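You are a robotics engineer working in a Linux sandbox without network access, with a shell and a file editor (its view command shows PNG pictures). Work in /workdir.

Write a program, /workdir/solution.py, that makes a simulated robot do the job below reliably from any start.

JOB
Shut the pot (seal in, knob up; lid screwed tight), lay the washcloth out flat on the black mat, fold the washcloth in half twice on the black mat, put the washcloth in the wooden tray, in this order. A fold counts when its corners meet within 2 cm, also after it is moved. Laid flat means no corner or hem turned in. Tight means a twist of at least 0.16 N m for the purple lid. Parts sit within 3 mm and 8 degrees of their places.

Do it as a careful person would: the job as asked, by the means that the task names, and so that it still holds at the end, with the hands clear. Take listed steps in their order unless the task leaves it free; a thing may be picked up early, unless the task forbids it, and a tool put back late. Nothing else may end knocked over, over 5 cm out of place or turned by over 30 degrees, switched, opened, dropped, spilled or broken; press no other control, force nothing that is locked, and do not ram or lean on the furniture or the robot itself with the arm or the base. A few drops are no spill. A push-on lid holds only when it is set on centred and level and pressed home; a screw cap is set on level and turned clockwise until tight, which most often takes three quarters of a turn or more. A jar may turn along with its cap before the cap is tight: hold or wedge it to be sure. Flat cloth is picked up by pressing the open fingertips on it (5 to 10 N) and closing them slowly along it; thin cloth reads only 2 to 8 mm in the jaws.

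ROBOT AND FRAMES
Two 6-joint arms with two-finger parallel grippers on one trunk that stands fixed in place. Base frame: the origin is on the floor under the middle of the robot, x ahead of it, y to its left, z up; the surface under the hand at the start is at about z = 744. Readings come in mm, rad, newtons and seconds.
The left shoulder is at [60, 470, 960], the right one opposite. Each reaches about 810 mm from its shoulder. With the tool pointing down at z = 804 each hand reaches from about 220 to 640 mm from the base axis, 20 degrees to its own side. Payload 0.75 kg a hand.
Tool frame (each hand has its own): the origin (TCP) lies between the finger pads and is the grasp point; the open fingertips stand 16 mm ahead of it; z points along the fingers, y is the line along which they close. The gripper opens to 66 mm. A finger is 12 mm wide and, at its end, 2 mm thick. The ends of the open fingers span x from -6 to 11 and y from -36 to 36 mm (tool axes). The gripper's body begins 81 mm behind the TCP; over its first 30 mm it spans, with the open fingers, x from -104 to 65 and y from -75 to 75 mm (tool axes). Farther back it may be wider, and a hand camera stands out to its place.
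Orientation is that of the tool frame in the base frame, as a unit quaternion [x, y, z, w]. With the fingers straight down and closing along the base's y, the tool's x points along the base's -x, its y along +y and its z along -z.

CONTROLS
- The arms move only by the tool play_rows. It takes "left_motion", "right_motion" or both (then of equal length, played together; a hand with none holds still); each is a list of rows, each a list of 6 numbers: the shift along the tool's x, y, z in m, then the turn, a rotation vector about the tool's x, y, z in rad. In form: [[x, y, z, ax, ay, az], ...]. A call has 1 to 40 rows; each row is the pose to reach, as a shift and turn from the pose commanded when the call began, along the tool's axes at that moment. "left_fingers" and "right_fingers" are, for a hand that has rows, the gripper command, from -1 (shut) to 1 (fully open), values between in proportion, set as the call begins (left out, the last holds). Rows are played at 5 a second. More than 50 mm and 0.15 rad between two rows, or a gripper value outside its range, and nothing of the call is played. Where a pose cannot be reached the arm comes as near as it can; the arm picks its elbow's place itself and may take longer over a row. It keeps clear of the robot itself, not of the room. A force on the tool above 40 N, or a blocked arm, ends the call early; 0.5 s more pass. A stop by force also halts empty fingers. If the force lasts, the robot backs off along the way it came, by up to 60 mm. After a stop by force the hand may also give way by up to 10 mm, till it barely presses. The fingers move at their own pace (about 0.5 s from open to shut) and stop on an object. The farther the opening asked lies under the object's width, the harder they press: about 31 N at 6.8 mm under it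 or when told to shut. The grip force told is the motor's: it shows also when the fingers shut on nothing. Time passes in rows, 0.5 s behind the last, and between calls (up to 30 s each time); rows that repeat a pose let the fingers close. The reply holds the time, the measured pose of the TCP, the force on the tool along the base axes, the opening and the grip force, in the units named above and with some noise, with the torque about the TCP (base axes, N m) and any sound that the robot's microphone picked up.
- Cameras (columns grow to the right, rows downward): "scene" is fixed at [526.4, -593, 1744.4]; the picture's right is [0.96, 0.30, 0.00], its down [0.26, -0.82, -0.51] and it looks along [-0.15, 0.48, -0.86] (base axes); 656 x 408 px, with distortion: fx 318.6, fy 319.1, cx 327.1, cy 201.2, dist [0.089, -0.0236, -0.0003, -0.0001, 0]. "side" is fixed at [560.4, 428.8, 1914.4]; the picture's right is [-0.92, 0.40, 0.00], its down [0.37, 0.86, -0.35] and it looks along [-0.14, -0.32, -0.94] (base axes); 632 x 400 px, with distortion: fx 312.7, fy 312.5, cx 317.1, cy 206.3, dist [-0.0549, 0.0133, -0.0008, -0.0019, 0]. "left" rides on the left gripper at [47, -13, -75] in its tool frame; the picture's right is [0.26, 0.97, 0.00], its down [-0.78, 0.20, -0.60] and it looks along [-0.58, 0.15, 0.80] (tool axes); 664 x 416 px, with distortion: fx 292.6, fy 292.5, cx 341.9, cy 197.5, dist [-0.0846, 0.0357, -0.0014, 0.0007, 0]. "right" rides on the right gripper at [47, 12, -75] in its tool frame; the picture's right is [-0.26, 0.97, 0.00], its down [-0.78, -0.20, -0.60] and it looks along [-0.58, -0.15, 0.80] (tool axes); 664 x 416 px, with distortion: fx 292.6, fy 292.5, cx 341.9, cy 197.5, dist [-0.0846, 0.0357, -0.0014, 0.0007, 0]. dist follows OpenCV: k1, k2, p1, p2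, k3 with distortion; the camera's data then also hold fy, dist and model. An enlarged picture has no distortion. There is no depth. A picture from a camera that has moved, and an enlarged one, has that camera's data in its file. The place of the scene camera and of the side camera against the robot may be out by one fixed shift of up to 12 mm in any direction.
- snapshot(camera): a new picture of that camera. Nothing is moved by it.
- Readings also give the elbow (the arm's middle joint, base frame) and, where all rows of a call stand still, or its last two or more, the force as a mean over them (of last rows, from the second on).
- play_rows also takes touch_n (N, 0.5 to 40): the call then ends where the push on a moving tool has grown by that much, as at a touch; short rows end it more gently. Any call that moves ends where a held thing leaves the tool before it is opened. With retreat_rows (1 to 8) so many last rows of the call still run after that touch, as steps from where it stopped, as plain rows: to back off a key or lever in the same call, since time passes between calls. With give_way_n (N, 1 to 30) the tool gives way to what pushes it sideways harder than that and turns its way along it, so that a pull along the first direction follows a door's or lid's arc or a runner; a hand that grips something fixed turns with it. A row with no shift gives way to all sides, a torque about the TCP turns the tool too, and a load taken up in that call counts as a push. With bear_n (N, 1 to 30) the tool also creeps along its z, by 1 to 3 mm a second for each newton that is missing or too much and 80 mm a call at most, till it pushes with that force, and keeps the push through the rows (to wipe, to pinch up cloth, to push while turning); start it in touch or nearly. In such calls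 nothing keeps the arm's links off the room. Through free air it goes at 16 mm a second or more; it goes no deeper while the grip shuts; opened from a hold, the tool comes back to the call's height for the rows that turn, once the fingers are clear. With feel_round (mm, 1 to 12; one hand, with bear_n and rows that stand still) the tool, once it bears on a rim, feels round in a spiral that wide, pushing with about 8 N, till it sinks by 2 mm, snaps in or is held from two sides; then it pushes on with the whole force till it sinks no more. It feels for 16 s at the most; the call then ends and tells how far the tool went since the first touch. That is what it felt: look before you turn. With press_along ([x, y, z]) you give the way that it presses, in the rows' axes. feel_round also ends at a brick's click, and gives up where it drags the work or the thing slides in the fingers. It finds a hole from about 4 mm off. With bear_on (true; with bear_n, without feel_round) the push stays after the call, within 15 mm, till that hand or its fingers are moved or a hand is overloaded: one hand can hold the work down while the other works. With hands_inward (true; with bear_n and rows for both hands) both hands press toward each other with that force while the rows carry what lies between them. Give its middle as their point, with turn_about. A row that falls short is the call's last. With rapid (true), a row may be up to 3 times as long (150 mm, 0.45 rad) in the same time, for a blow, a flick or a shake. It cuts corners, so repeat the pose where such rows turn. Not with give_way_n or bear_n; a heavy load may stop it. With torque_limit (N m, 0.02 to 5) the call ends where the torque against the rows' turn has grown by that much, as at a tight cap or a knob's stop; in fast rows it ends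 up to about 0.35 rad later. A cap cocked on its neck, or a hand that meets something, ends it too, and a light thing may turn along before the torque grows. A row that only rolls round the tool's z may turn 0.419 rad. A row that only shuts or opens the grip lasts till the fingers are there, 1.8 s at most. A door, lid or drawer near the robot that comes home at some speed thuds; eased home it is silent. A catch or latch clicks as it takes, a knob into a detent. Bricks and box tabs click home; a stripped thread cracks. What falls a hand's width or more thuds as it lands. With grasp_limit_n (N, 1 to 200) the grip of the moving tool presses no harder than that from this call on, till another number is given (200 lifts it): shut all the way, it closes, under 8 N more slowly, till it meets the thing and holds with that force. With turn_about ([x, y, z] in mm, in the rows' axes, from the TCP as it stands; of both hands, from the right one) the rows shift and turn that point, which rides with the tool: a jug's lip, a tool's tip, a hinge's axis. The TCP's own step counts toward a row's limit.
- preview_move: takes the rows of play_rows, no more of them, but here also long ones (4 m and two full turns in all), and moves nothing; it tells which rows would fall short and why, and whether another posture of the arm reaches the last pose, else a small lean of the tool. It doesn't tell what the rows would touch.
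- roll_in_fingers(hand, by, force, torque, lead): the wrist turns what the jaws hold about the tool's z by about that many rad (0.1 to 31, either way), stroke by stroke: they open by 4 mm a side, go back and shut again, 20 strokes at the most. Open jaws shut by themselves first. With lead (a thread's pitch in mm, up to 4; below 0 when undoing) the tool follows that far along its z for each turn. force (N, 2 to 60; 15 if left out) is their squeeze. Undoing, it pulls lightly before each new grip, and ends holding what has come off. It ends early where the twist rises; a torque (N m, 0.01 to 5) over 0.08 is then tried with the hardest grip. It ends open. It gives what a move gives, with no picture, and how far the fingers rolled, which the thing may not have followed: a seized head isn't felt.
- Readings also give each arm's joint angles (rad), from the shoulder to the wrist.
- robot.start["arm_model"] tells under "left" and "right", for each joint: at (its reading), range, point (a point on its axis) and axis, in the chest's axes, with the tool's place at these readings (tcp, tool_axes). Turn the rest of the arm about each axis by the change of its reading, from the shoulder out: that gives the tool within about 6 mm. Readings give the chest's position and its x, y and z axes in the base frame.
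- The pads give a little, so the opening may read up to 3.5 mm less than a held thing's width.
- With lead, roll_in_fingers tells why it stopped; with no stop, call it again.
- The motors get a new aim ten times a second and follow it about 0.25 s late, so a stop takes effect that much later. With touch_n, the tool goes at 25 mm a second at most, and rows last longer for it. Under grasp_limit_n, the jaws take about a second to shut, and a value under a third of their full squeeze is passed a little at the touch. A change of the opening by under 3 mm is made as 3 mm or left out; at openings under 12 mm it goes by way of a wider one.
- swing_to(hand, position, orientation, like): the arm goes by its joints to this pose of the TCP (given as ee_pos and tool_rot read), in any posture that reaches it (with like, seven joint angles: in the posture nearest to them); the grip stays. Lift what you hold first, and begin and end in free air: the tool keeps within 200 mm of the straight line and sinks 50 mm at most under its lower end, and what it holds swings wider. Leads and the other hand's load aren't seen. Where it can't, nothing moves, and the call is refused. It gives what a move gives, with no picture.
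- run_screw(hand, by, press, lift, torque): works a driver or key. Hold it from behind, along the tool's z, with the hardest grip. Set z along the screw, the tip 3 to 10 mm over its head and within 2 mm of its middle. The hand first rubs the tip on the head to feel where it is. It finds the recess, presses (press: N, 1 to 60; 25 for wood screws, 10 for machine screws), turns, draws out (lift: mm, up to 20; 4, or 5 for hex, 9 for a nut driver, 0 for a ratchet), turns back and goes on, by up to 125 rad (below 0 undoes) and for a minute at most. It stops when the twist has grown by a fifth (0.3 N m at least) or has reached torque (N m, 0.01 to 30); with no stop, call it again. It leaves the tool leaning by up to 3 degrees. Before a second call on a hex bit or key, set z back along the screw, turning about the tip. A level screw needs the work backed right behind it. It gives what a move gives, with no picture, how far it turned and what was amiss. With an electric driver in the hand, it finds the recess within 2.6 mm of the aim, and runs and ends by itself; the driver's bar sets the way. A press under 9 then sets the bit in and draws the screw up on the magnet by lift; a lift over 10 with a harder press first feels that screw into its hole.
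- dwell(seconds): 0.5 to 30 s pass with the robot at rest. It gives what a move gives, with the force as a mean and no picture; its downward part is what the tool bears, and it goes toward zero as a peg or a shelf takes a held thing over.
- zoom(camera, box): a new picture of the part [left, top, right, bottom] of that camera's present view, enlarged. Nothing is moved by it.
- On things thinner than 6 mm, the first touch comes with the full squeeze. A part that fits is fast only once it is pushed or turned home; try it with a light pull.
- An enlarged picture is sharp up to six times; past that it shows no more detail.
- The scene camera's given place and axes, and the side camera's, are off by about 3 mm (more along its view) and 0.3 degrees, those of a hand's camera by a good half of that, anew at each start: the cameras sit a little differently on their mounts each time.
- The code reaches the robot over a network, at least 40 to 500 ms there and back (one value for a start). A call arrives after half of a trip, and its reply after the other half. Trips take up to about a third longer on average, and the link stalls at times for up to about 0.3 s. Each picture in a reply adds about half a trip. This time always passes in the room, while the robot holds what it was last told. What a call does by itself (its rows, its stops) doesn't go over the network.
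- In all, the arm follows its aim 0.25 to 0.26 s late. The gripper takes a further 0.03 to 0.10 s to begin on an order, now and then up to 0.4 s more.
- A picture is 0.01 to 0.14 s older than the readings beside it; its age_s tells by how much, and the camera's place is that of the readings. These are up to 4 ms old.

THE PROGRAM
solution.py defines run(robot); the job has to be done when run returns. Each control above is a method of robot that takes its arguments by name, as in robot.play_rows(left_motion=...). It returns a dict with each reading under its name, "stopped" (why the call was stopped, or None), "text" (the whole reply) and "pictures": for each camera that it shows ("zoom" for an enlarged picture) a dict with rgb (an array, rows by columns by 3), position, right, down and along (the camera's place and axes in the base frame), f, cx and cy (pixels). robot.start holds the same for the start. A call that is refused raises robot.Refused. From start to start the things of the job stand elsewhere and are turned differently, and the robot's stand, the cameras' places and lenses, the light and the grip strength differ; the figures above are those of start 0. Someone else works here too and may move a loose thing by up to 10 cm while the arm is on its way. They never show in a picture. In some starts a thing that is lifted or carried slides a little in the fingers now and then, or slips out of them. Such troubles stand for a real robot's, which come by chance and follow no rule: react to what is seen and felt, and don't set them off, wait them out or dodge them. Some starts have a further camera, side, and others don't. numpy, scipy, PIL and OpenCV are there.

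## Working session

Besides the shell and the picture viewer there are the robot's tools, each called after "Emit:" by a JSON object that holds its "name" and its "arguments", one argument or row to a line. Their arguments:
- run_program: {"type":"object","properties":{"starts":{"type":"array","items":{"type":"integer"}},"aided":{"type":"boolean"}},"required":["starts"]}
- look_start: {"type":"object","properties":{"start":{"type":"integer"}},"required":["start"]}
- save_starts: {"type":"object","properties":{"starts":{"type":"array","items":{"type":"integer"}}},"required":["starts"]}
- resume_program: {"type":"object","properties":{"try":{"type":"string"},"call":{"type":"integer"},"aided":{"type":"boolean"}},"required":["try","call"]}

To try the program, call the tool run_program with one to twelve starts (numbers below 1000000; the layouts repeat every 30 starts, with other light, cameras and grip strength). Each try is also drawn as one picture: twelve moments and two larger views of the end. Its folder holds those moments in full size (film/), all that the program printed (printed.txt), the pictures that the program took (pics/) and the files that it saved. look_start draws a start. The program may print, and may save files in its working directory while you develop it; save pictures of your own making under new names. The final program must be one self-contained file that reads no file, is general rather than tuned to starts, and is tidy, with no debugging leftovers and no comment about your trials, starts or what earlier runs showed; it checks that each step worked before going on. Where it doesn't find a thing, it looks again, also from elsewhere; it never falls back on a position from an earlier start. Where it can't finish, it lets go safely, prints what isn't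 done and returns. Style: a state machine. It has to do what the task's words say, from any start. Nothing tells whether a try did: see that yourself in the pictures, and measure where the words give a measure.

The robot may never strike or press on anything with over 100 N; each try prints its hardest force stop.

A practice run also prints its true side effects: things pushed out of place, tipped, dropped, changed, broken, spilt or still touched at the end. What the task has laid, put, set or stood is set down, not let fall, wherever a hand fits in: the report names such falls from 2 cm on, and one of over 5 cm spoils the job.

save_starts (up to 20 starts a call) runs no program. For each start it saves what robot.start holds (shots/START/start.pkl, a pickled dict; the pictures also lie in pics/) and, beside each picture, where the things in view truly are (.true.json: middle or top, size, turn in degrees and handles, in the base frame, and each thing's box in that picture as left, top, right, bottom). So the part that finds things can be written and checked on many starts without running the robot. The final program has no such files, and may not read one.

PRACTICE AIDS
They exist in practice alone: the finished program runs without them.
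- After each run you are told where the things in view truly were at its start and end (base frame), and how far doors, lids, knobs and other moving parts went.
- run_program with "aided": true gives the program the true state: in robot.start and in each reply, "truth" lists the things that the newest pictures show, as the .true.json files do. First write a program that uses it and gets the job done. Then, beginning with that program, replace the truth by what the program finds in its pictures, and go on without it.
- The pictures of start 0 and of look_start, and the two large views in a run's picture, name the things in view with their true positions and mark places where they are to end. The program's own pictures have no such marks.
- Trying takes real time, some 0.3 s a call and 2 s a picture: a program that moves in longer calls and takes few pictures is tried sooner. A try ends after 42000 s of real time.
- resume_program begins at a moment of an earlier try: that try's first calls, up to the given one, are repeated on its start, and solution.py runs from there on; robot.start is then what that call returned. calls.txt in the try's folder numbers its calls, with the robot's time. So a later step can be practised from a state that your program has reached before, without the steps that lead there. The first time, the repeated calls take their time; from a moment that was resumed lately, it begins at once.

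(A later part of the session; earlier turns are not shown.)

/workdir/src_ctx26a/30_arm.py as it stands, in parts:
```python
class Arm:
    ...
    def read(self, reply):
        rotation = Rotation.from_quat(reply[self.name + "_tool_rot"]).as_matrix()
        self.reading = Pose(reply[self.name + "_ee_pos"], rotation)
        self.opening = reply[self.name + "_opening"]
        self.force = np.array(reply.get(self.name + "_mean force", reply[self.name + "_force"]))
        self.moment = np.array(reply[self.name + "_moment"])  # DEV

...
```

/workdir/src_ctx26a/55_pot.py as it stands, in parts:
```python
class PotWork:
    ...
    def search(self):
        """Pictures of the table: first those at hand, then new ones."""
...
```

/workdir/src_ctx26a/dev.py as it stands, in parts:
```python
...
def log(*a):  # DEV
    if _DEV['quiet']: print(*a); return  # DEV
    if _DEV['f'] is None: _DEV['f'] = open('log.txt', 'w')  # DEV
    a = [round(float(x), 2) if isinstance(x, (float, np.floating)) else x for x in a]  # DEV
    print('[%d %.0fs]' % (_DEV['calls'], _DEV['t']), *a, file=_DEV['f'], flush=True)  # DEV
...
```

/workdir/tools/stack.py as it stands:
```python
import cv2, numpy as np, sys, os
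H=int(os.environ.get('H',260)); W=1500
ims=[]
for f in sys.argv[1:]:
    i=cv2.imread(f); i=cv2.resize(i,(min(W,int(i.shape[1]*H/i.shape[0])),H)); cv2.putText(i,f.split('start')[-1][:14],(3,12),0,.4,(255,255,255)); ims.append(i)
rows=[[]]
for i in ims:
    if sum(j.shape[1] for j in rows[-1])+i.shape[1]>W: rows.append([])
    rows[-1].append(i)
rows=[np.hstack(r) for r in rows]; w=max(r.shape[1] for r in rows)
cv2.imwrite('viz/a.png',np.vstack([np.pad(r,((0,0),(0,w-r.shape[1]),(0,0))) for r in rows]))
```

View /workdir/viz/a.png

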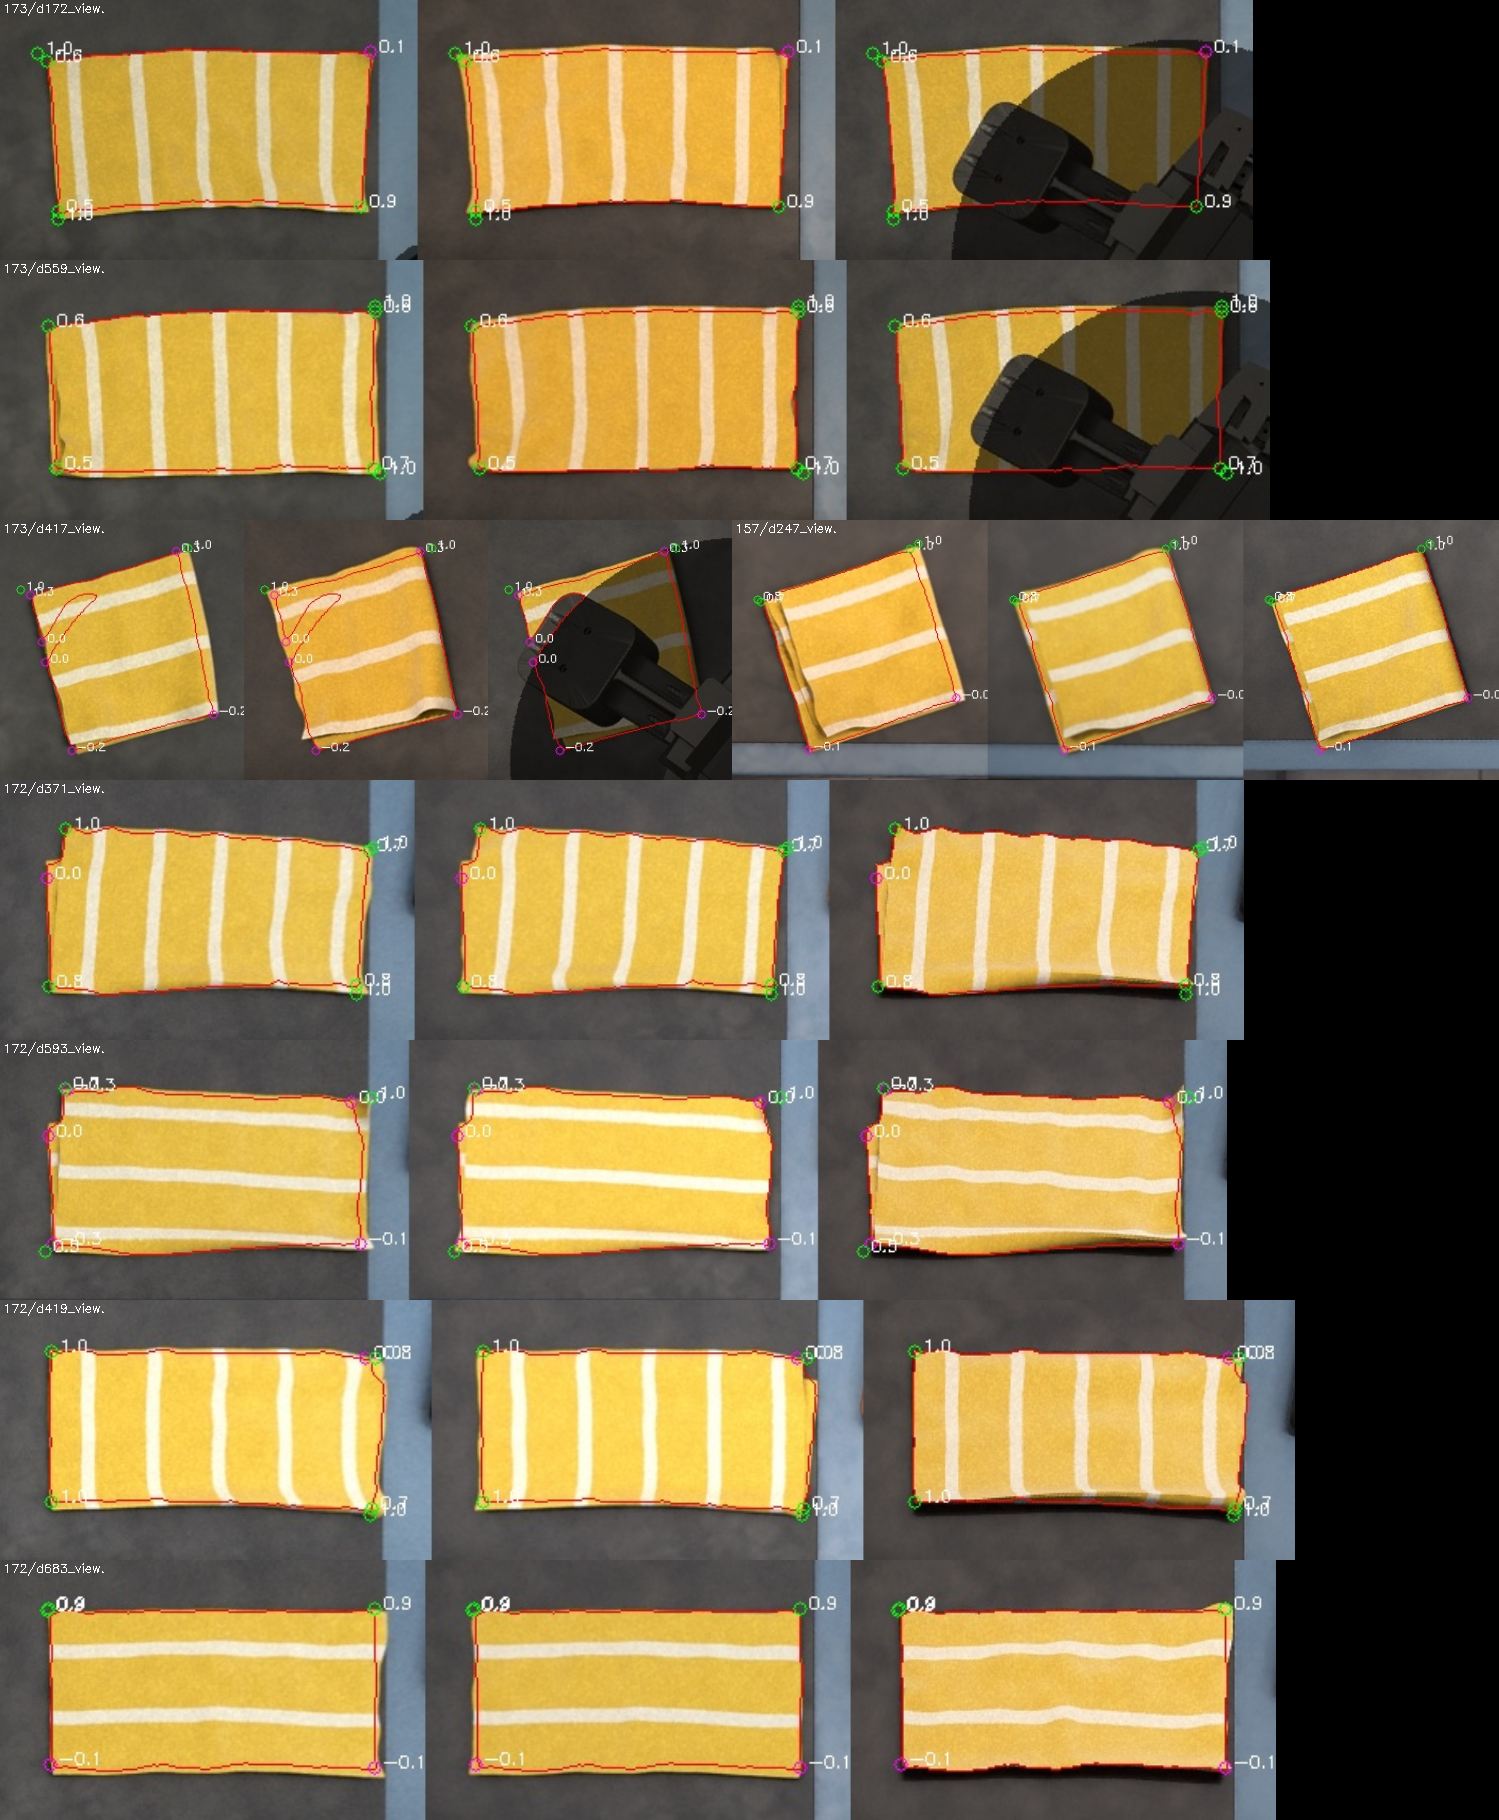

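```bash
cd /workdir && cat > tools/f1.py <<'EOF'
import glob,re,sys,numpy as np
num=lambda s: np.array([float(x) for x in s.split()])
F=lambda v:','.join('%3.0f'%x for x in v)
def parse(l): return {k:np.array(eval(x),float) for k,x in re.findall(r' (BR|BL|TR-BR|TL-BL|BL-BR) (\[[^]]*\])',l)}
out=[]
for r in sys.argv[1:]:
  for f in sorted(glob.glob('runs/%s_*/log.txt'%r)):
    L=open(f).read().split('\n'); S=[]
    for i,l in enumerate(L):
        m=re.search(r'\[(\d+) .*sheet .* sides \[(.*?)\] fill ([\d.]+) gaps \[(.*?)\] share ([\d.]+) blunt \[(.*?)\]',l)
        if m: S.append(m)
        if 'STATE fold_once' in l: n=l.split()[-1]
        if 'REL fold1' in l:
            v=parse(l); m,p=S[-1],S[-2]; e=max(np.linalg.norm(v['TR-BR'][:2]),np.linalg.norm(v['TL-BL'][:2]))
            nxt=next((x for x in L[i+1:] if 'TROUBLE' in x or 'END' in x or 'HALT' in x),'')
            out.append((e,' '.join((f[5:-8].replace('start',''),m.group(1).rjust(4),'#'+n,'flat',p.group(5),F(num(p.group(2))-296),'b%2.0f'%num(p.group(6)).max(),'| sides',F(num(m.group(2))-[148,296,148,296]),m.group(3),'gap',F(num(m.group(4))[[0,3]]),'bl',F(num(m.group(6))[[0,3]]),'| L',F(v['TL-BL']),'R',F(v['TR-BR']),' '.join(nxt.split()[3:4]+nxt.split()[-1:])))))
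for _,l in sorted(out): print(l)
EOF
python3 tools/f1.py 220 221 224 234
```

```text
220_128  178 #1 flat 0.961 -10,-12, -3, -6 b17 | sides  -3,  1, -4,  4 0.996 gap   2,  4 bl   9, 17 | L  -2,  2, -9 R  -1, -2, -2 steps 4
221_143  228 #1 flat 0.994   8,  3, -1, -6 b15 | sides  -2,  2, -5, -4 0.999 gap   0,  1 bl  12, 15 | L   0,  1, -1 R  -3,  0, -3 look_into_tray apart
224_153  213 #1 flat 0.974   4, -2, -7, -5 b13 | sides  -2,  3, -4, -2 0.992 gap   2,  1 bl  15, 12 | L  -1,  0, -1 R  -3,  0, -2 steps 4
224_157  478 #2 flat 0.957  -6,  0, -2, -9 b20 | sides  -3,  2, -5, -3 1.007 gap   3,  2 bl  13, 15 | L  -1,  0, -1 R  -3,  0,  0 fold_twice meet
221_142  384 #1 flat 1.002  12,  2, -0,  0 b15 | sides   2,  1, -0,  4 0.986 gap   4,  4 bl  15, 17 | L  -2,  1,-11 R  -1, -3, -2 steps 4
221_144  245 #1 flat 0.982  -1,  1,  2, -9 b15 | sides  -2, -1, -0,  3 0.996 gap   3,  1 bl  12, 15 | L  -3,  1, -3 R  -1,  1, -4 steps 4
234_175  155 #1 flat 0.967  -4, -8, -3, -8 b14 | sides  -2, -4, -2, -5 0.996 gap   0,  2 bl  15, 12 | L  -1,  3, -2 R   0, -2, -8 pat apart
221_143  492 #2 flat 0.994   6,  2, -1, -0 b17 | sides  -3,  0, -5, -0 1.010 gap   6,  2 bl  10, 16 | L   3,  2,-17 R  -1,  0, -2 fold_twice neat
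221_143  673 #3 flat 0.979   2,  4, -1, -3 b17 | sides  -2, -1, -4, -1 0.996 gap   6,  4 bl  11, 15 | L  -2,  3,  0 R  -3, -1, -1 fold_twice meet
221_146  255 #1 flat 0.968   2, -3, -2,-10 b15 | sides  -3, -5, -6,  2 1.002 gap   1,  3 bl  12,  9 | L  -2, -3, -5 R  -2, -3, -8 steps 4
221_149  206 #1 flat 0.994  -1,  6, -2, -3 b15 | sides  -7,  2, -6,  4 1.010 gap   2,  2 bl  15, 15 | L  -2, -1, -2 R  -3,  2, -2 steps 4
224_159  234 #1 flat 0.974  -2, -3, -2, -8 b13 | sides  -3, -9, -1, -5 1.011 gap   4,  1 bl  19, 13 | L  -3,  2, -5 R  -1, -3, -1 fold_twice meet
234_165  111 #1 flat 0.960  -6, -5, -2, -7 b15 | sides  -3, -1, -4,  9 0.997 gap   4,  6 bl  10, 19 | L  -3, -1,-10 R  -3, -2,  0 steps 4
234_167  105 #1 flat 0.980  -2, -0, -7, -9 b13 | sides  -5, -3, -8,  1 1.003 gap   2,  3 bl  12, 17 | L  -2, -2, -1 R  -3, -2, -4 steps 4
234_168  563 #2 flat 0.996  -1, -1, -1,  1 b18 | sides  -3, -2, -0,  4 0.995 gap   5,  6 bl  17, 17 | L  -2,  3, -9 R  -2, -1,-12 steps 4
234_173  624 #4 flat 0.992  -6, -3, -5,  4 b17 | sides  -5, -2, -6,  6 0.999 gap   4,  2 bl  15, 13 | L  -3, -1, -7 R  -2, -3, -1 fold_twice stopped
220_125  302 #2 flat 0.981  -4, -1, -2, -1 b15 | sides  -6,  5, -8,  1 1.001 gap   1,  2 bl  15, 15 | L  -1, -2, -6 R  -4,  1, -7 steps 4
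224_163  204 #1 flat 0.996   2,  2,  3, -7 b14 | sides  -0, -1, -2,  2 1.013 gap   2,  3 bl  17, 17 | L  -4,  1, -2 R  -1, -2, -5 steps 4
221_140  217 #1 flat 1.006   3,  1,  0, -1 b16 | sides  -4, -4, -2,  4 1.006 gap   1,  3 bl  11, 13 | L  -3, -3, -4 R   0, -3, -7 steps 4
221_143  857 #4 flat 0.983   8, -1, -1, -9 b17 | sides   1, -0, -0, -5 0.998 gap   5,  4 bl  15, 13 | L  -3,  3,  0 R  -2, -3,  0 fold_twice stopped
224_157  739 #3 flat 0.962 -13, -1, -6, -9 b17 | sides  -4, -4, -4, -2 1.002 gap   2,  5 bl  17, 11 | L  -1,  4,-11 R  -3, -3,-19 steps 4
234_169  269 #1 flat 0.977  -5,  4, -3, -5 b17 | sides  -4, -3, -5,  4 1.002 gap   3,  6 bl  14, 14 | L  -1,  2, -6 R  -3, -3, -1 fold_twice meet
221_152  436 #2 flat 0.986  -2,  2,  1, -5 b17 | sides  -0, -5, -1,  2 0.942 gap   1,  2 bl  17, 12 | L  -4,  2, -1 R  -1, -2, -7 fold_once neat
224_154  296 #1 flat 0.982   2, -1, -6,  2 b16 | sides  -3,  4, -1,  4 0.995 gap   3,  3 bl  17, 15 | L  -3,  1, -4 R  -4,  2, -2 fold_twice meet
220_133  187 #1 flat 0.986   2, -1,  2, -5 b15 | sides   2, -6,  1,  2 0.992 gap   2,  3 bl  16, 15 | L  -1, -1, -2 R   0, -5, -1 steps 4
224_155  567 #2 flat 0.985  -4, -3, -1, -3 b15 | sides   0,  4, -6,  2 1.002 gap   2,  5 bl  17, 22 | L  -3, -2, -1 R  -5,  0, -2 steps 4
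224_157  198 #1 flat 0.985  -1, -3,  0, -7 b15 | sides  -4, -2,  0,  2 0.988 gap   4,  3 bl  18, 10 | L  -3,  4, -5 R   0,  5,  0 fold_twice neat
224_159  757 #2 flat 0.950  -1,-13,-11,-14 b21 | sides  -1,  1, -0, -8 0.994 gap   5,  3 bl  17,  9 | L  -3,  4,  0 R  -1,  4,  0 steps 4
221_145  307 #1 flat 0.995  -1,  1, -1, -2 b15 | sides  -3,  1, -6,  5 1.003 gap   3,  2 bl  17, 17 | L   0,  0, -6 R  -5, -1, -1 steps 4
224_155  197 #1 flat 0.985   1, -2, -2, -3 b15 | sides  -5,  1, -6, -2 1.013 gap   1,  4 bl  11, 17 | L  -5,  1, -6 R  -2, -2, -3 fold_twice meet
234_166  131 #1 flat 1.002  -3,  4, -1, -5 b15 | sides  -4,  3, -6,  4 0.995 gap   1,  4 bl  14, 12 | L  -3, -2, -1 R  -5, -1, -7 steps 4
224_154  451 #2 flat 0.995  -1, -1, -5, -4 b15 | sides  -6,  2, -3, -0 1.014 gap   3,  4 bl  18, 15 | L  -5,  2, -1 R  -4,  2, -2 steps 4
224_156  256 #1 flat 0.986  -6,  0, -0, -2 b15 | sides  -8, -3, -4,  3 1.001 gap   1,  3 bl  12, 11 | L  -4, -3, -1 R  -5, -2, -8 steps 4
224_158  295 #2 flat 1.002   1, -1, -2,  3 b15 | sides  -8, -4,-12,  2 0.995 gap   3,  1 bl  18, 17 | L  -2,  2,  0 R  -5, -2, -3 steps 4
234_170  105 #1 flat 0.983  -3,  1,  1, -7 b15 | sides  -2, -4, -3,  3 0.996 gap   2,  1 bl  15, 13 | L  -5, -2, -2 R   3, -4,-13 steps 4
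234_173  368 #2 flat 0.981  -6, -1, -0, -1 b15 | sides  -5, -0, -3,  2 0.993 gap   2,  1 bl  13, 11 | L  -5, -2, -3 R   2, -4,-13 fold_twice neat
234_173  559 #3 flat 0.995  -8, -4, -1,  0 b15 | sides -16, -4, -5,  3 1.029 gap   2,  3 bl  19, 17 | L  -3,  2,  0 R  -5,  2,  0 fold_once neat
234_191  190 #1 flat 0.979   0, -0, -4, -4 b17 | sides  -1, -4, -1,  2 0.983 gap   5,  2 bl  13, 14 | L  -5, -2,  0 R  -5, -1, -7 stow apart
234_191  547 #3 flat 0.975  -8, -5, -0, -7 b13 | sides  -3, -6, -7,  5 1.015 gap   3,  6 bl  17, 15 | L   2,  2, -6 R  -5, -2, -8 steps 4
220_134  188 #1 flat 0.973  -4, -6, -3, -9 b13 | sides  -3,  3, -3,  0 1.007 gap   5,  2 bl  17, 17 | L  -2,  0, -3 R  -4, -4,  0 steps 4
221_151  272 #1 flat 0.955   0, -4, -2,-13 b16 | sides  -1, -4, -0,  1 0.978 gap   6,  5 bl  12, 14 | L   1,  2, -2 R  -4, -4, -2 fold_twice neat
221_152  269 #1 flat 0.991  -1,  3, -1, -4 b14 | sides  -3, -3, -4,  5 1.018 gap   3,  6 bl  10, 21 | L  -3,  1,-15 R  -4, -4,  0 fold_twice meet
234_169  442 #2 flat 0.964  -5,  1, -2,-15 b15 | sides  -5, -7, -4,  4 0.998 gap   2,  4 bl  15, 10 | L   1, -1, -6 R   3, -5, -7 steps 4
234_171  105 #1 flat 0.992   2,  4, -2, -8 b18 | sides  -1, -2, -4,  4 1.001 gap   1,  5 bl  11, 13 | L  -4, -4, -5 R   0, -6,-14 steps 4
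220_124  156 #1 flat 0.975   1, -1,  1, -8 b19 | sides  -1, -1, -1,  0 0.993 gap   4,  4 bl  19, 15 | L  -4,  3, -2 R  -6,  1, -2 steps 4
220_132  105 #1 flat 0.993  -5,  2,  1,  0 b18 | sides  -3, -4, -5,  2 0.998 gap   2,  3 bl  13, 16 | L   0, -2, -4 R  -6, -1,  0 steps 4
221_147  222 #1 flat 0.963   1, -7, -6, -3 b15 | sides  -5,  2, -1,  4 0.985 gap   2,  3 bl  15, 15 | L  -1, -5, -1 R  -1, -6, -4 look_into_tray apart
234_173  730 #5 flat 0.973   2, -4, -1,-17 b19 | sides  -7,  0, -9,  2 1.027 gap   0,  1 bl  14, 15 | L  -6,  0, -7 R  -1, -6,  0 fold_twice fold_twice
220_125  106 #1 flat 0.988  -0, -0, -4, -1 b15 | sides  -1, -2, -8,  7 1.000 gap   2,  8 bl  15, 19 | L  -2, -6, -1 R  -3, -5, -3 look_into_tray apart
221_151  947 #2 flat 0.955  -2, -6, -4,-12 b21 | sides  -2, -1, -0, -4 1.001 gap   0,  4 bl  15, 17 | L  -1,  0, -2 R  -6, -2, -4 steps 4
224_158  247 #1 flat 0.993  -2,  2, -3, -4 b17 | sides -10,  2,-14,  1 0.996 gap   1,  1 bl  15, 15 | L  -4, -2, -1 R  -6, -2, -3 fold_once neat
224_164  235 #1 flat 0.986   0,  1, -6, -4 b15 | sides  -3,  2, -4,  5 1.011 gap   5,  2 bl  16, 17 | L  -2,  6,  0 R  -2, -2, -1 steps 4
220_120  270 #1 flat 0.982  -2, -7, -3, -4 b17 | sides  -2,  2, -6,  4 1.007 gap   1,  6 bl  10, 19 | L   0, -2,-10 R  -5, -4,  0 steps 4
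220_129  119 #1 flat 0.979   0, -2,  1,-14 b24 | sides  -2, -0,  0, -1 0.980 gap   6,  4 bl  20, 14 | L  -4,  5,  0 R  -2, -3,-11 steps 4
221_148  207 #1 flat 0.988   2,  4,  2, -8 b17 | sides   0, -2, -5,  4 0.987 gap   7,  6 bl  15, 19 | L  -1,  4, -1 R  -4, -5,  0 look_into_tray apart
221_148  404 #2 flat 0.995  -2,  3,  6, -5 b15 | sides  -2, -6, -4,  4 0.981 gap   1,  5 bl  15, 15 | L   4,  5,-15 R  -4, -2, -6 look_into_tray apart
224_162  329 #1 flat 0.986  -3,-12,  1, -6 b15 | sides  -7,  2,  1,  4 1.000 gap   3,  5 bl  24, 16 | L  -5,  4,  0 R  -3,  0, -1 steps 4
220_137  164 #1 flat 0.986  -6, -4,  2, -4 b17 | sides  -2, -0, -2, -2 1.005 gap   3,  3 bl  10, 13 | L  -6, -3, -5 R  -4,  2, -9 fold_twice neat
221_148  657 #3 flat 0.989  -4,  3,  3, -8 b15 | sides  -6, -2, -8,  1 1.011 gap   1,  3 bl  13, 10 | L  -3,  0, -6 R  -3, -6, -2 steps 4
224_160  196 #1 flat 0.982   2, -4, -0, -7 b13 | sides  -5, -1, -8,  4 1.003 gap   3,  6 bl  15, 15 | L  -6, -3, -1 R  -3, -3,-11 steps 4
220_135  106 #1 flat 0.992   1, -1, -5, -2 b16 | sides  -1,  1, -6,  7 0.998 gap   0,  6 bl  12, 15 | L  -3, -1, -6 R   1, -7, -2 steps 4
221_152  560 #3 flat 0.978   2, -1, -2, -9 b15 | sides  -1,  0, -4,  3 1.007 gap   1,  4 bl  10, 15 | L  -1, -3, -6 R  -2, -7,  0 steps 4
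220_137  345 #2 flat 0.988  -2,  1, -7, -6 b15 | sides  -2, -1, -3,  3 1.006 gap   4,  5 bl  17, 19 | L   1,  0, -4 R  -7, -5,  0 steps 4
234_174  149 #1 flat 0.983  -2,  7, -4,  3 b19 | sides  -4, -4, -2,  9 0.999 gap   2,  8 bl  17, 19 | L  -3, -6, -1 R  -5, -7, -2 steps 4
221_143  986 #5 flat 0.986   4,  1, -1, -5 b19 | sides  -4, -2, -6,  0 1.002 gap   0,  5 bl   9, 13 | L  -1, -2,-10 R  -4, -8, -1 look_into_tray apart
220_126  123 #1 flat 0.970  -0, -5, -6, -4 b19 | sides  -7, -7, -6,  1 1.018 gap   2,  1 bl  15, 12 | L  -3,  7, -5 R  -5,  8,  2 steps 4
234_173  172 #1 flat 0.964   4,-14, -8,  1 b15 | sides  -5,-14, -2,  7 0.994 gap   2,  2 bl  11, 13 | L  -3, -6,-11 R   1,-11,-13 fold_once neat
220_123  192 #1 flat 0.985   4,  3,  0, -2 b13 | sides  -0,  2, -6,  7 0.989 gap   1,  9 bl  15, 17 | L   1, -3, -7 R  -8, -9,  0 steps 4
221_143 1187 #6 flat 0.987   6,  3, -3,-14 b21 | sides  -2, -2, -4,  2 0.997 gap   4,  7 bl  13, 18 | L  -5,  0, -6 R   8, -9, -4 steps 4
234_175  640 #3 flat 0.966  -5, -3, -6, -5 b20 | sides  -4, -5,-10, -4 1.023 gap   3,  2 bl  13,  9 | L   9,  9,-16 R   4, -8,-22 fold_twice stopped
234_191  417 #2 flat 0.951 -16, -2, -0, -3 b16 | sides  -4, -4, -6,  5 0.997 gap   9,  3 bl  17, 15 | L   4, 14,-17 R  -5,  1, -1 fold_twice meet
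234_168  358 #1 flat 0.991  -2, -7, -4,  3 b19 | sides  -2,  4, -3,  0 1.005 gap   0,  4 bl  17, 12 | L  -5,-16, -2 R  -2,-10, -2 stow apart
234_175  477 #2 flat 0.975  -6,  1, -0, -5 b17 | sides  -7, -2, -3,  2 1.000 gap   6,  4 bl  21, 17 | L  11, 13,  6 R  -1,  0, -1 fold_twice meet
221_147  506 #2 flat 0.959  -5, -8, -9,  5 b17 | sides  -4,  4, -3,  5 0.983 gap   4,  3 bl  17, 12 | L  -1,  0, -1 R  12,-17,-19 steps 4
234_172  419 #2 flat 0.980  -5,  0, -3,  3 b15 | sides  -7,  1, -9,  7 0.987 gap   4, 10 bl  14, 15 | L  -1, -9, -3 R -20,-11,  0 fold_twice neat
221_141  448 #2 flat 0.964 -14, -5, -5,-10 b17 | sides  -3,  3, -4,  2 1.008 gap   0,  6 bl  10, 11 | L -17,-17, -7 R  -2,-10,-10 steps 4
234_172  683 #4 flat 0.965  -2,-20, -2,  1 b20 | sides  -6, -4, -6, -3 0.993 gap   4,  2 bl  17, 17 | L  -1, -1, -1 R -18, 23, -4 fold_twice neat
234_172  593 #3 flat 0.983 -10, -3,  1, -1 b20 | sides  -3, -0, -6,-14 1.079 gap   2,  6 bl  20, 12 | L -32, 12,  0 R  -4,  0,-20 fold_once neat
234_172  371 #1 flat 0.977  -3,  4,-20, -3 b19 | sides   4,  1,-18, -8 1.076 gap   3,  3 bl  39, 17 | L -30, 19, -8 R  -2, 14,  0 fold_once neat
221_141  217 #1 flat 0.957  -4,-15, -2, -8 b15 | sides  -2, -1, -6,  6 0.983 gap   6,  5 bl  13, 13 | L -22,-33,  3 R  -6, -7, -4 fold_twice meet
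```

```bash
cd /workdir && for s in 175 191; do awk '/STATE stow/{p=1} /REL in tray/{p=0} p' runs/234_start$s/log.txt | grep -E "REL|landed|shut|pull|close look" | cut -c1-170 | sed 's/  */ /g; s/BR \[[^]]*\] TR/TR/; s/ BL \[[^]]*\] TL/ TL/'; done; ls runs/234_start175 | grep -E "d2[123][0-9]" | tr '\n' ' '; ls runs/234_start191 | grep -E "d2[4567][0-9]|d6[012]" | tr '\n' ' '
```

```text
[214 372s] REL pulled TR-BR [-4,6,0] TL-BL [-1,0,-4] BL-BR [1,21,4] ALL 21.4 xy 21.0
[214 372s] pull [-7. 10.7 0.5] [ 3.6 -5.4 -0.1]
[216 377s] close look right [447.3 -60.6] [-0.2 0.6] err [ -34.8 -143.6]
[218 382s] landed right [446.3 -56.6 2. ] off [5.3 7.2 3.4] yaw 14.45 lean [-1.7 6.7] roll 6.89 [-6.8 -9.4 8.7]
[219 384s] shut right 2.1 moved [ 8.7 14.2 4.7] roll 6.89 [-2.7 -6.7 7.9]
[225 390s] close look right [447.1 -60. ] [-0. 0.] err [ -34.8 -143.6]
[227 395s] landed right [445.9 -55.2 2. ] off [2.6 9.6 3.2] yaw 14.45 lean [-1.5 5.9] roll 6.15 [ -7.3 -10. 6.8]
[228 397s] shut right 2.1 moved [ 7.5 15.9 5.7] roll 6.41 [-3.7 -7.6 6.5]
[234 403s] close look right [447.1 -60. ] [-0.5 2. ] err [ -35.3 -141.7]
[236 408s] landed right [445. -51.8 2. ] off [ 5.4 10.6 2.9] yaw 14.45 lean [-1.4 5.4] roll 5.34 [ -7.7 -10.5 9.2]
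[237 409s] shut right 5.1 moved [ 2.5 21.7 6.6] roll 5.63 [-1.4 -4.2 8.6]
[241 414s] REL clamped TR-BR [-5,6,0] TL-BL [-4,8,-4] BL-BR [3,15,4] ALL 23.0 xy 23.0
[249 485s] REL pulled TR-BR [-12,13,0] TL-BL [1,-5,-3] BL-BR [-11,16,4] ALL 19.8 xy 19.4
[249 485s] pull [-5.4 8.6 0.3] [ 4.6 -4.9 -1.5]
[251 490s] close look right [426.2 -75. ] [-0.7 2.7] err [ -35.8 -147.4]
[253 495s] landed right [424.6 -68.9 2. ] off [ 1.1 3.2 -0.1] yaw 14.59 lean [-1.7 6.7] roll 6.38 [ -9.2 -11.3 10.5]
[254 497s] shut right 1.9 moved [ 2.7 11.7 0.3] roll 6.44 [ -8.2 -12.2 11.4]
[260 505s] close look right [425.5 -72.3] [-0.7 2.9] err [ -36.6 -144.5]
[262 510s] landed right [423.5 -64.6 2. ] off [ 1.5 4.7 -0. ] yaw 14.59 lean [-1.5 5.9] roll 5.69 [ -9.8 -13.3 13.4]
[263 511s] shut right 2.0 moved [ 2.3 11.7 0.2] roll 5.55 [ -7.2 -10.6 8. ]
[269 519s] close look right [424.8 -69.4] [-1. 3.7] err [ -37.5 -140.9]
[271 524s] landed right [422.2 -59.5 2. ] off [ 0.8 11.1 -0. ] yaw 14.59 lean [-1.4 5.4] roll 5.31 [-5.8 -8.2 5. ]
[272 526s] shut right 2.5 moved [ 2.7 21.5 3.9] roll 5.81 [-3.5 -6.9 7.2]
[276 531s] REL clamped TR-BR [-13,15,0] TL-BL [1,-2,-2] BL-BR [-11,17,3] ALL 20.5 xy 20.2
[606 1186s] REL pulled TR-BR [-3,4,2] TL-BL [3,0,-8] BL-BR [-7,14,8] ALL 17.6 xy 15.7
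[606 1186s] pull [-4.9 9.8 0.3] [ 3.7 -5.2 -0.4]
[608 1191s] close look right [412.7 -77.2] [-1.2 3.3] err [ -18.8 -148.1]
[610 1196s] landed right [410.3 -70.7 2. ] off [ 0.7 4.6 -0. ] yaw 20.03 lean [-2.4 6.5] roll 6.49 [-5.2 -7.9 7.2]
[611 1198s] shut right 1.6 moved [ 0.1 12.2 0.5] roll 6.43 [-5.9 -9.6 6.1]
[617 1205s] close look right [411.5 -74. ] [-1.6 4.4] err [ -20.4 -143.7]
[619 1210s] landed right [408.2 -64.9 2. ] off [-0.6 8.6 0.1] yaw 20.03 lean [-2.1 5.8] roll 5.74 [-5. -6.9 4.2]
[620 1212s] shut right 3.3 moved [-2.9 24.4 6.2] roll 6.17 [-2.2 -3.8 7.1]
[624 1217s] REL clamped TR-BR [-4,6,3] TL-BL [2,1,-7] BL-BR [-7,17,7] ALL 19.7 xy 18.7
d216_view.jpg d220_peek.jpg d225_view.jpg d229_peek.jpg d234_view.jpg d238_peek.jpg d251_view.jpg d255_peek.jpg d260_view.jpg d264_peek.jpg d269_view.jpg d273_peek.jpg d608_view.jpg d612_peek.jpg d617_view.jpg d621_peek.jpg 
```

```bash
cd /workdir && python3 tools/stack.py runs/234_start175/d2{16_view,20_peek,29_peek,38_peek}.jpg runs/234_start191/d{251_view,255_peek,264_peek,273_peek,608_view,612_peek,621_peek}.jpg; cat > tools/st11.py <<'EOF'
import glob,re,sys,numpy as np
a=np.array([[np.cos(.25),np.sin(.25),0],[-np.sin(.25),np.cos(.25),0],[0,0,1]])
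num=lambda s: np.array([float(x) for x in s.split()])
F=lambda v:','.join('%4.1f'%x for x in v)
def parse(l): return {k:np.array(eval(x),float) for k,x in re.findall(r' (BR|BL|TR-BR|TL-BL|BL-BR) (\[[^]]*\])',l)}
out=[]
for r in sys.argv[1:]:
  for f in sorted(glob.glob('runs/%s_*/log.txt'%r)):
    v=None
    for l in open(f):
        if 'REL pulled' in l: v=parse(l)
        if v and 'BL-BR' in v:
            m=re.search(r'close look right \[(.*?)\] \[(.*?)\]',l)
            if m: edge=num(m[1])+num(m[2])
            m=re.search(r'landed right \[(.*?)\] off \[(.*?)\].*roll (\S+) \[(.*?)\]',l)
            if m: off=a@num(m[2]); roll=m[3]; force=a@num(m[4])
            m=re.search(r'shut right (\S+) moved \[(.*?)\]',l)
            if m:
                out.append((float(m[1]),' '.join((f[5:-8].replace('start',''),'o',m[1],'B %3.0f'%(a@v['BL-BR'])[1],'t %3.0f'%(a@v['TR-BR'])[1],'BR-edge %.0f'%(a[1,:2]@(v['BR'][:2]-edge)),'landed',F(off[1:]),'moved',F((a@num(m[2]))[1:]),'roll',roll,'F',F(force[1:]))))); v=None
for _,l in sorted(out): print(l)
EOF
python3 tools/st11.py 220 221 224 234
```

```text
221_147 o 1.5 B  25 t  27 BR-edge 130 landed  5.1, 1.1 moved 12.0, 1.7 roll 6.67 F -8.7,11.4
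234_191 o 1.6 B  15 t   5 BR-edge 139 landed  4.3, 0.0 moved 11.8, 0.5 roll 6.49 F -6.4, 7.2
221_148 o 1.8 B  -4 t  15 BR-edge 145 landed  3.2, 3.7 moved  9.2, 4.6 roll 6.65 F -8.7,11.7
220_125 o 1.9 B  10 t  19 BR-edge 131 landed  3.8, 2.3 moved  8.9, 2.6 roll 6.27 F -10.2,12.0
234_191 o 1.9 B  18 t  16 BR-edge 134 landed  2.8,-0.1 moved 10.7, 0.3 roll 6.38 F -8.7,10.5
221_148 o 2.0 B  -5 t  16 BR-edge 144 landed  4.0, 3.7 moved  9.7, 5.7 roll 6.8 F -9.6, 9.9
224_159 o 2.0 B  11 t  17 BR-edge 135 landed  3.8, 1.2 moved  9.0, 1.4 roll 6.42 F -9.5,13.0
221_143 o 2.1 B  32 t  32 BR-edge 123 landed  2.7, 1.9 moved 12.8, 2.3 roll 6.5 F -10.2,11.8
234_175 o 2.1 B  20 t   7 BR-edge 131 landed  5.7, 3.4 moved 11.6, 4.7 roll 6.89 F -7.4, 8.7
221_140 o 2.7 B  12 t  13 BR-edge 134 landed  4.8, 0.8 moved 13.4, 5.6 roll 6.67 F -8.2,10.3
220_133 o 2.8 B  23 t  20 BR-edge 129 landed  2.3, 3.1 moved 12.1, 8.9 roll 6.62 F -9.3,12.5
224_156 o 3.2 B  21 t  20 BR-edge 128 landed  3.4, 2.8 moved 13.0, 5.0 roll 6.29 F -10.3,12.6
220_129 o 3.6 B   5 t  12 BR-edge 140 landed  2.5, 3.3 moved 13.3, 4.1 roll 6.46 F -10.0,14.0
221_151 o 3.7 B  13 t  13 BR-edge 134 landed  4.5, 1.5 moved 11.8, 6.8 roll 6.64 F -7.6, 7.3
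220_120 o 3.8 B  10 t  16 BR-edge 134 landed  4.6, 2.4 moved 12.1, 2.9 roll 6.66 F -8.6,12.4
220_125 o 3.8 B   6 t  13 BR-edge 132 landed  5.1, 2.4 moved 10.8, 3.8 roll 6.58 F -8.9, 7.1
220_137 o 3.8 B   5 t  10 BR-edge 136 landed  4.5, 0.6 moved 14.3, 1.1 roll 6.58 F -8.7, 8.3
224_157 o 3.8 B   5 t   6 BR-edge 141 landed  6.2, 1.2 moved 14.6, 1.9 roll 6.32 F -7.1, 8.9
234_170 o 3.8 B  21 t  16 BR-edge 136 landed  2.8, 2.7 moved 11.2, 4.5 roll 6.51 F -10.7,15.5
234_168 o 3.9 B   9 t  16 BR-edge 139 landed  2.5, 0.9 moved 11.3, 3.2 roll 6.27 F -8.4,12.0
234_168 o 3.9 B  43 t  19 BR-edge 117 landed  5.1, 1.1 moved 13.9, 1.6 roll 6.51 F -9.5,13.4
224_163 o 4.0 B  24 t  15 BR-edge 131 landed  4.0, 3.4 moved 16.0, 4.0 roll 6.53 F -8.8,12.1
220_124 o 4.1 B  11 t   8 BR-edge 140 landed  3.3, 0.6 moved 11.7, 1.4 roll 6.63 F -7.9,10.0
221_144 o 4.1 B   8 t  14 BR-edge 138 landed  4.0, 1.2 moved 11.7, 2.5 roll 6.56 F -9.5,10.8
224_155 o 4.1 B  10 t  13 BR-edge 135 landed  9.2, 2.9 moved 12.3, 6.6 roll 6.65 F -8.2, 7.0
234_174 o 4.1 B  21 t  20 BR-edge 137 landed  2.5, 2.1 moved 10.4, 3.8 roll 6.41 F -8.0,11.7
220_123 o 4.2 B  15 t  19 BR-edge 130 landed  3.8, 1.6 moved  8.1, 4.8 roll 6.55 F -8.4, 8.4
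220_126 o 4.2 B   9 t   2 BR-edge 129 landed 10.1, 1.2 moved 13.0, 1.9 roll 6.78 F -3.0,14.2
221_146 o 4.2 B  15 t   6 BR-edge 132 landed  4.4, 1.5 moved  8.3, 3.7 roll 6.47 F -8.0,11.3
224_162 o 4.2 B  15 t  20 BR-edge 126 landed  6.1, 3.4 moved 12.3, 5.7 roll 6.48 F -8.8,11.9
221_145 o 4.3 B  14 t  11 BR-edge 130 landed  6.1, 2.1 moved 11.7, 4.0 roll 6.82 F -5.0, 5.5
224_153 o 4.3 B   6 t   9 BR-edge 130 landed  4.4, 1.8 moved  6.5, 2.9 roll 6.33 F -9.6,12.3
220_134 o 4.4 B  12 t  11 BR-edge 135 landed  5.4, 0.5 moved 11.4, 1.8 roll 6.66 F -8.1, 9.2
221_147 o 4.4 B   8 t  14 BR-edge 134 landed  4.5, 1.1 moved 11.0, 2.0 roll 6.37 F -6.5,10.6
221_148 o 4.4 B   6 t  10 BR-edge 140 landed  5.5, 3.8 moved 13.2, 4.6 roll 7.07 F -7.7, 8.9
234_165 o 4.4 B  16 t   9 BR-edge 139 landed  4.0, 0.7 moved 11.4, 2.8 roll 6.6 F -7.2, 8.4
220_132 o 4.5 B  14 t  17 BR-edge 132 landed  3.6, 1.5 moved  9.7, 3.2 roll 6.11 F -6.8, 9.5
220_135 o 4.5 B  13 t  11 BR-edge 137 landed  2.4, 0.8 moved 11.0, 1.8 roll 6.5 F -8.8,11.2
224_158 o 4.5 B  18 t   5 BR-edge 132 landed  5.7, 0.9 moved 10.3, 4.1 roll 6.31 F -7.7, 7.8
224_164 o 4.5 B  14 t  12 BR-edge 135 landed  4.2,-0.1 moved 11.6, 1.8 roll 6.45 F -8.2,10.0
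221_149 o 4.6 B   9 t  11 BR-edge 134 landed  4.3, 0.3 moved 10.0, 2.1 roll 6.5 F -7.5, 8.4
220_128 o 4.9 B  11 t   9 BR-edge 138 landed  3.3, 1.2 moved 11.7, 1.9 roll 6.49 F -9.4,10.8
221_143 o 4.9 B  23 t  23 BR-edge 126 landed  2.4, 2.0 moved 12.9, 2.6 roll 6.57 F -11.1,12.1
224_154 o 4.9 B  16 t   4 BR-edge 131 landed  2.5, 1.1 moved 10.6, 2.6 roll 6.35 F -10.5,13.6
234_166 o 4.9 B   2 t  -2 BR-edge 140 landed  3.9, 0.4 moved 11.0, 3.3 roll 6.47 F -6.1, 7.5
234_169 o 4.9 B  15 t  17 BR-edge 135 landed  6.1, 1.0 moved 14.6, 1.8 roll 6.36 F -4.4, 6.3
221_141 o 5.0 B  22 t  10 BR-edge 133 landed  2.7, 1.8 moved 10.1, 3.4 roll 6.55 F -8.3, 9.6
221_152 o 5.5 B  25 t  14 BR-edge 133 landed  5.8, 1.1 moved 11.9, 4.4 roll 6.64 F -5.8, 7.7
221_142 o 5.6 B  20 t  17 BR-edge 136 landed  4.1, 1.5 moved 11.2, 3.7 roll 6.53 F -6.8, 8.1
234_167 o 5.7 B  23 t  15 BR-edge 134 landed  2.4, 0.7 moved 12.0, 1.5 roll 6.44 F -10.8,13.1
224_160 o 5.8 B  25 t   8 BR-edge 128 landed  4.0, 1.6 moved 11.1, 3.6 roll 6.4 F -6.1,10.6
234_171 o 6.3 B  25 t  13 BR-edge 132 landed  3.8, 1.1 moved 14.9, 3.6 roll 6.58 F -8.0,10.8
221_143 o 7.3 B  19 t  15 BR-edge 135 landed  5.4, 1.9 moved 13.1, 3.7 roll 6.36 F -9.5,11.5
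```

View /workdir/viz/a.png

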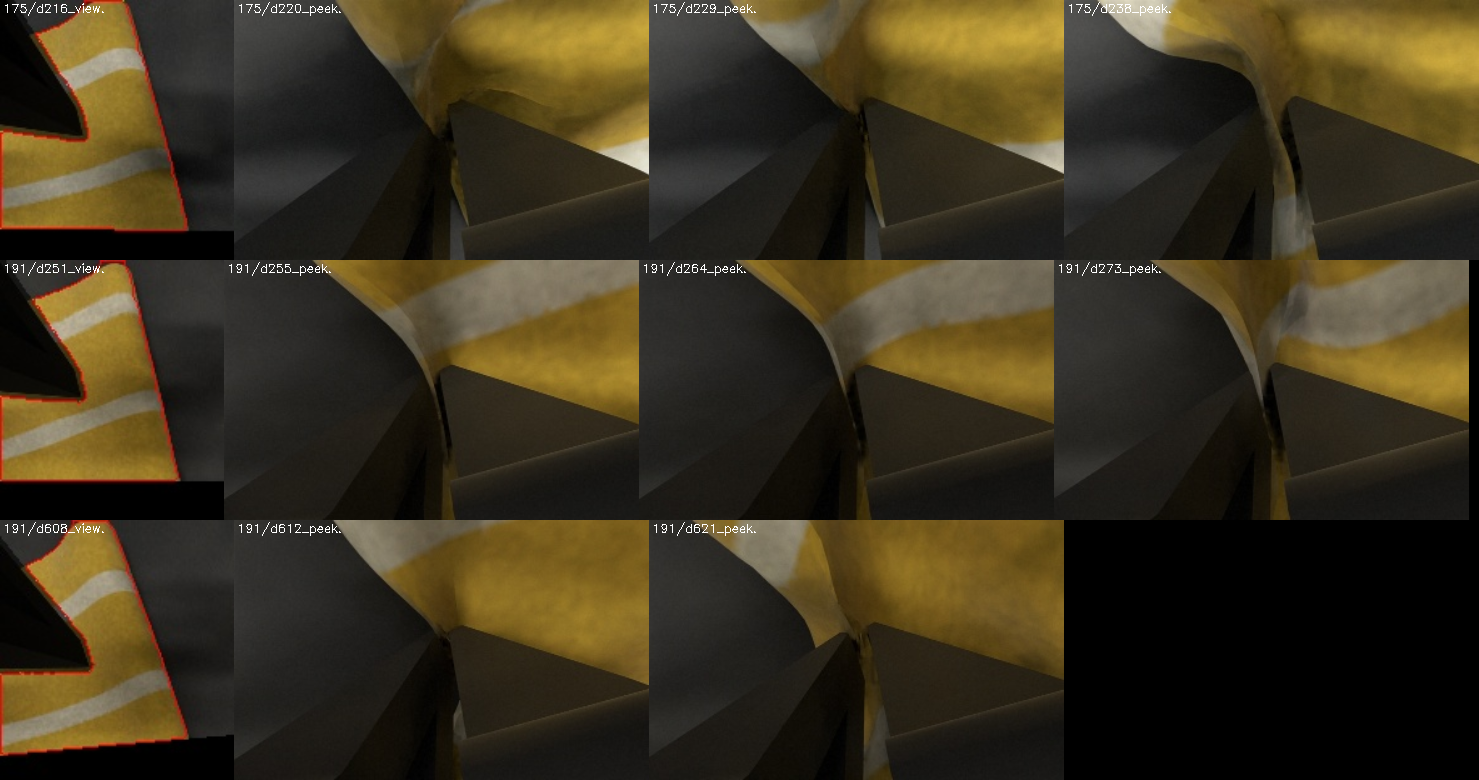

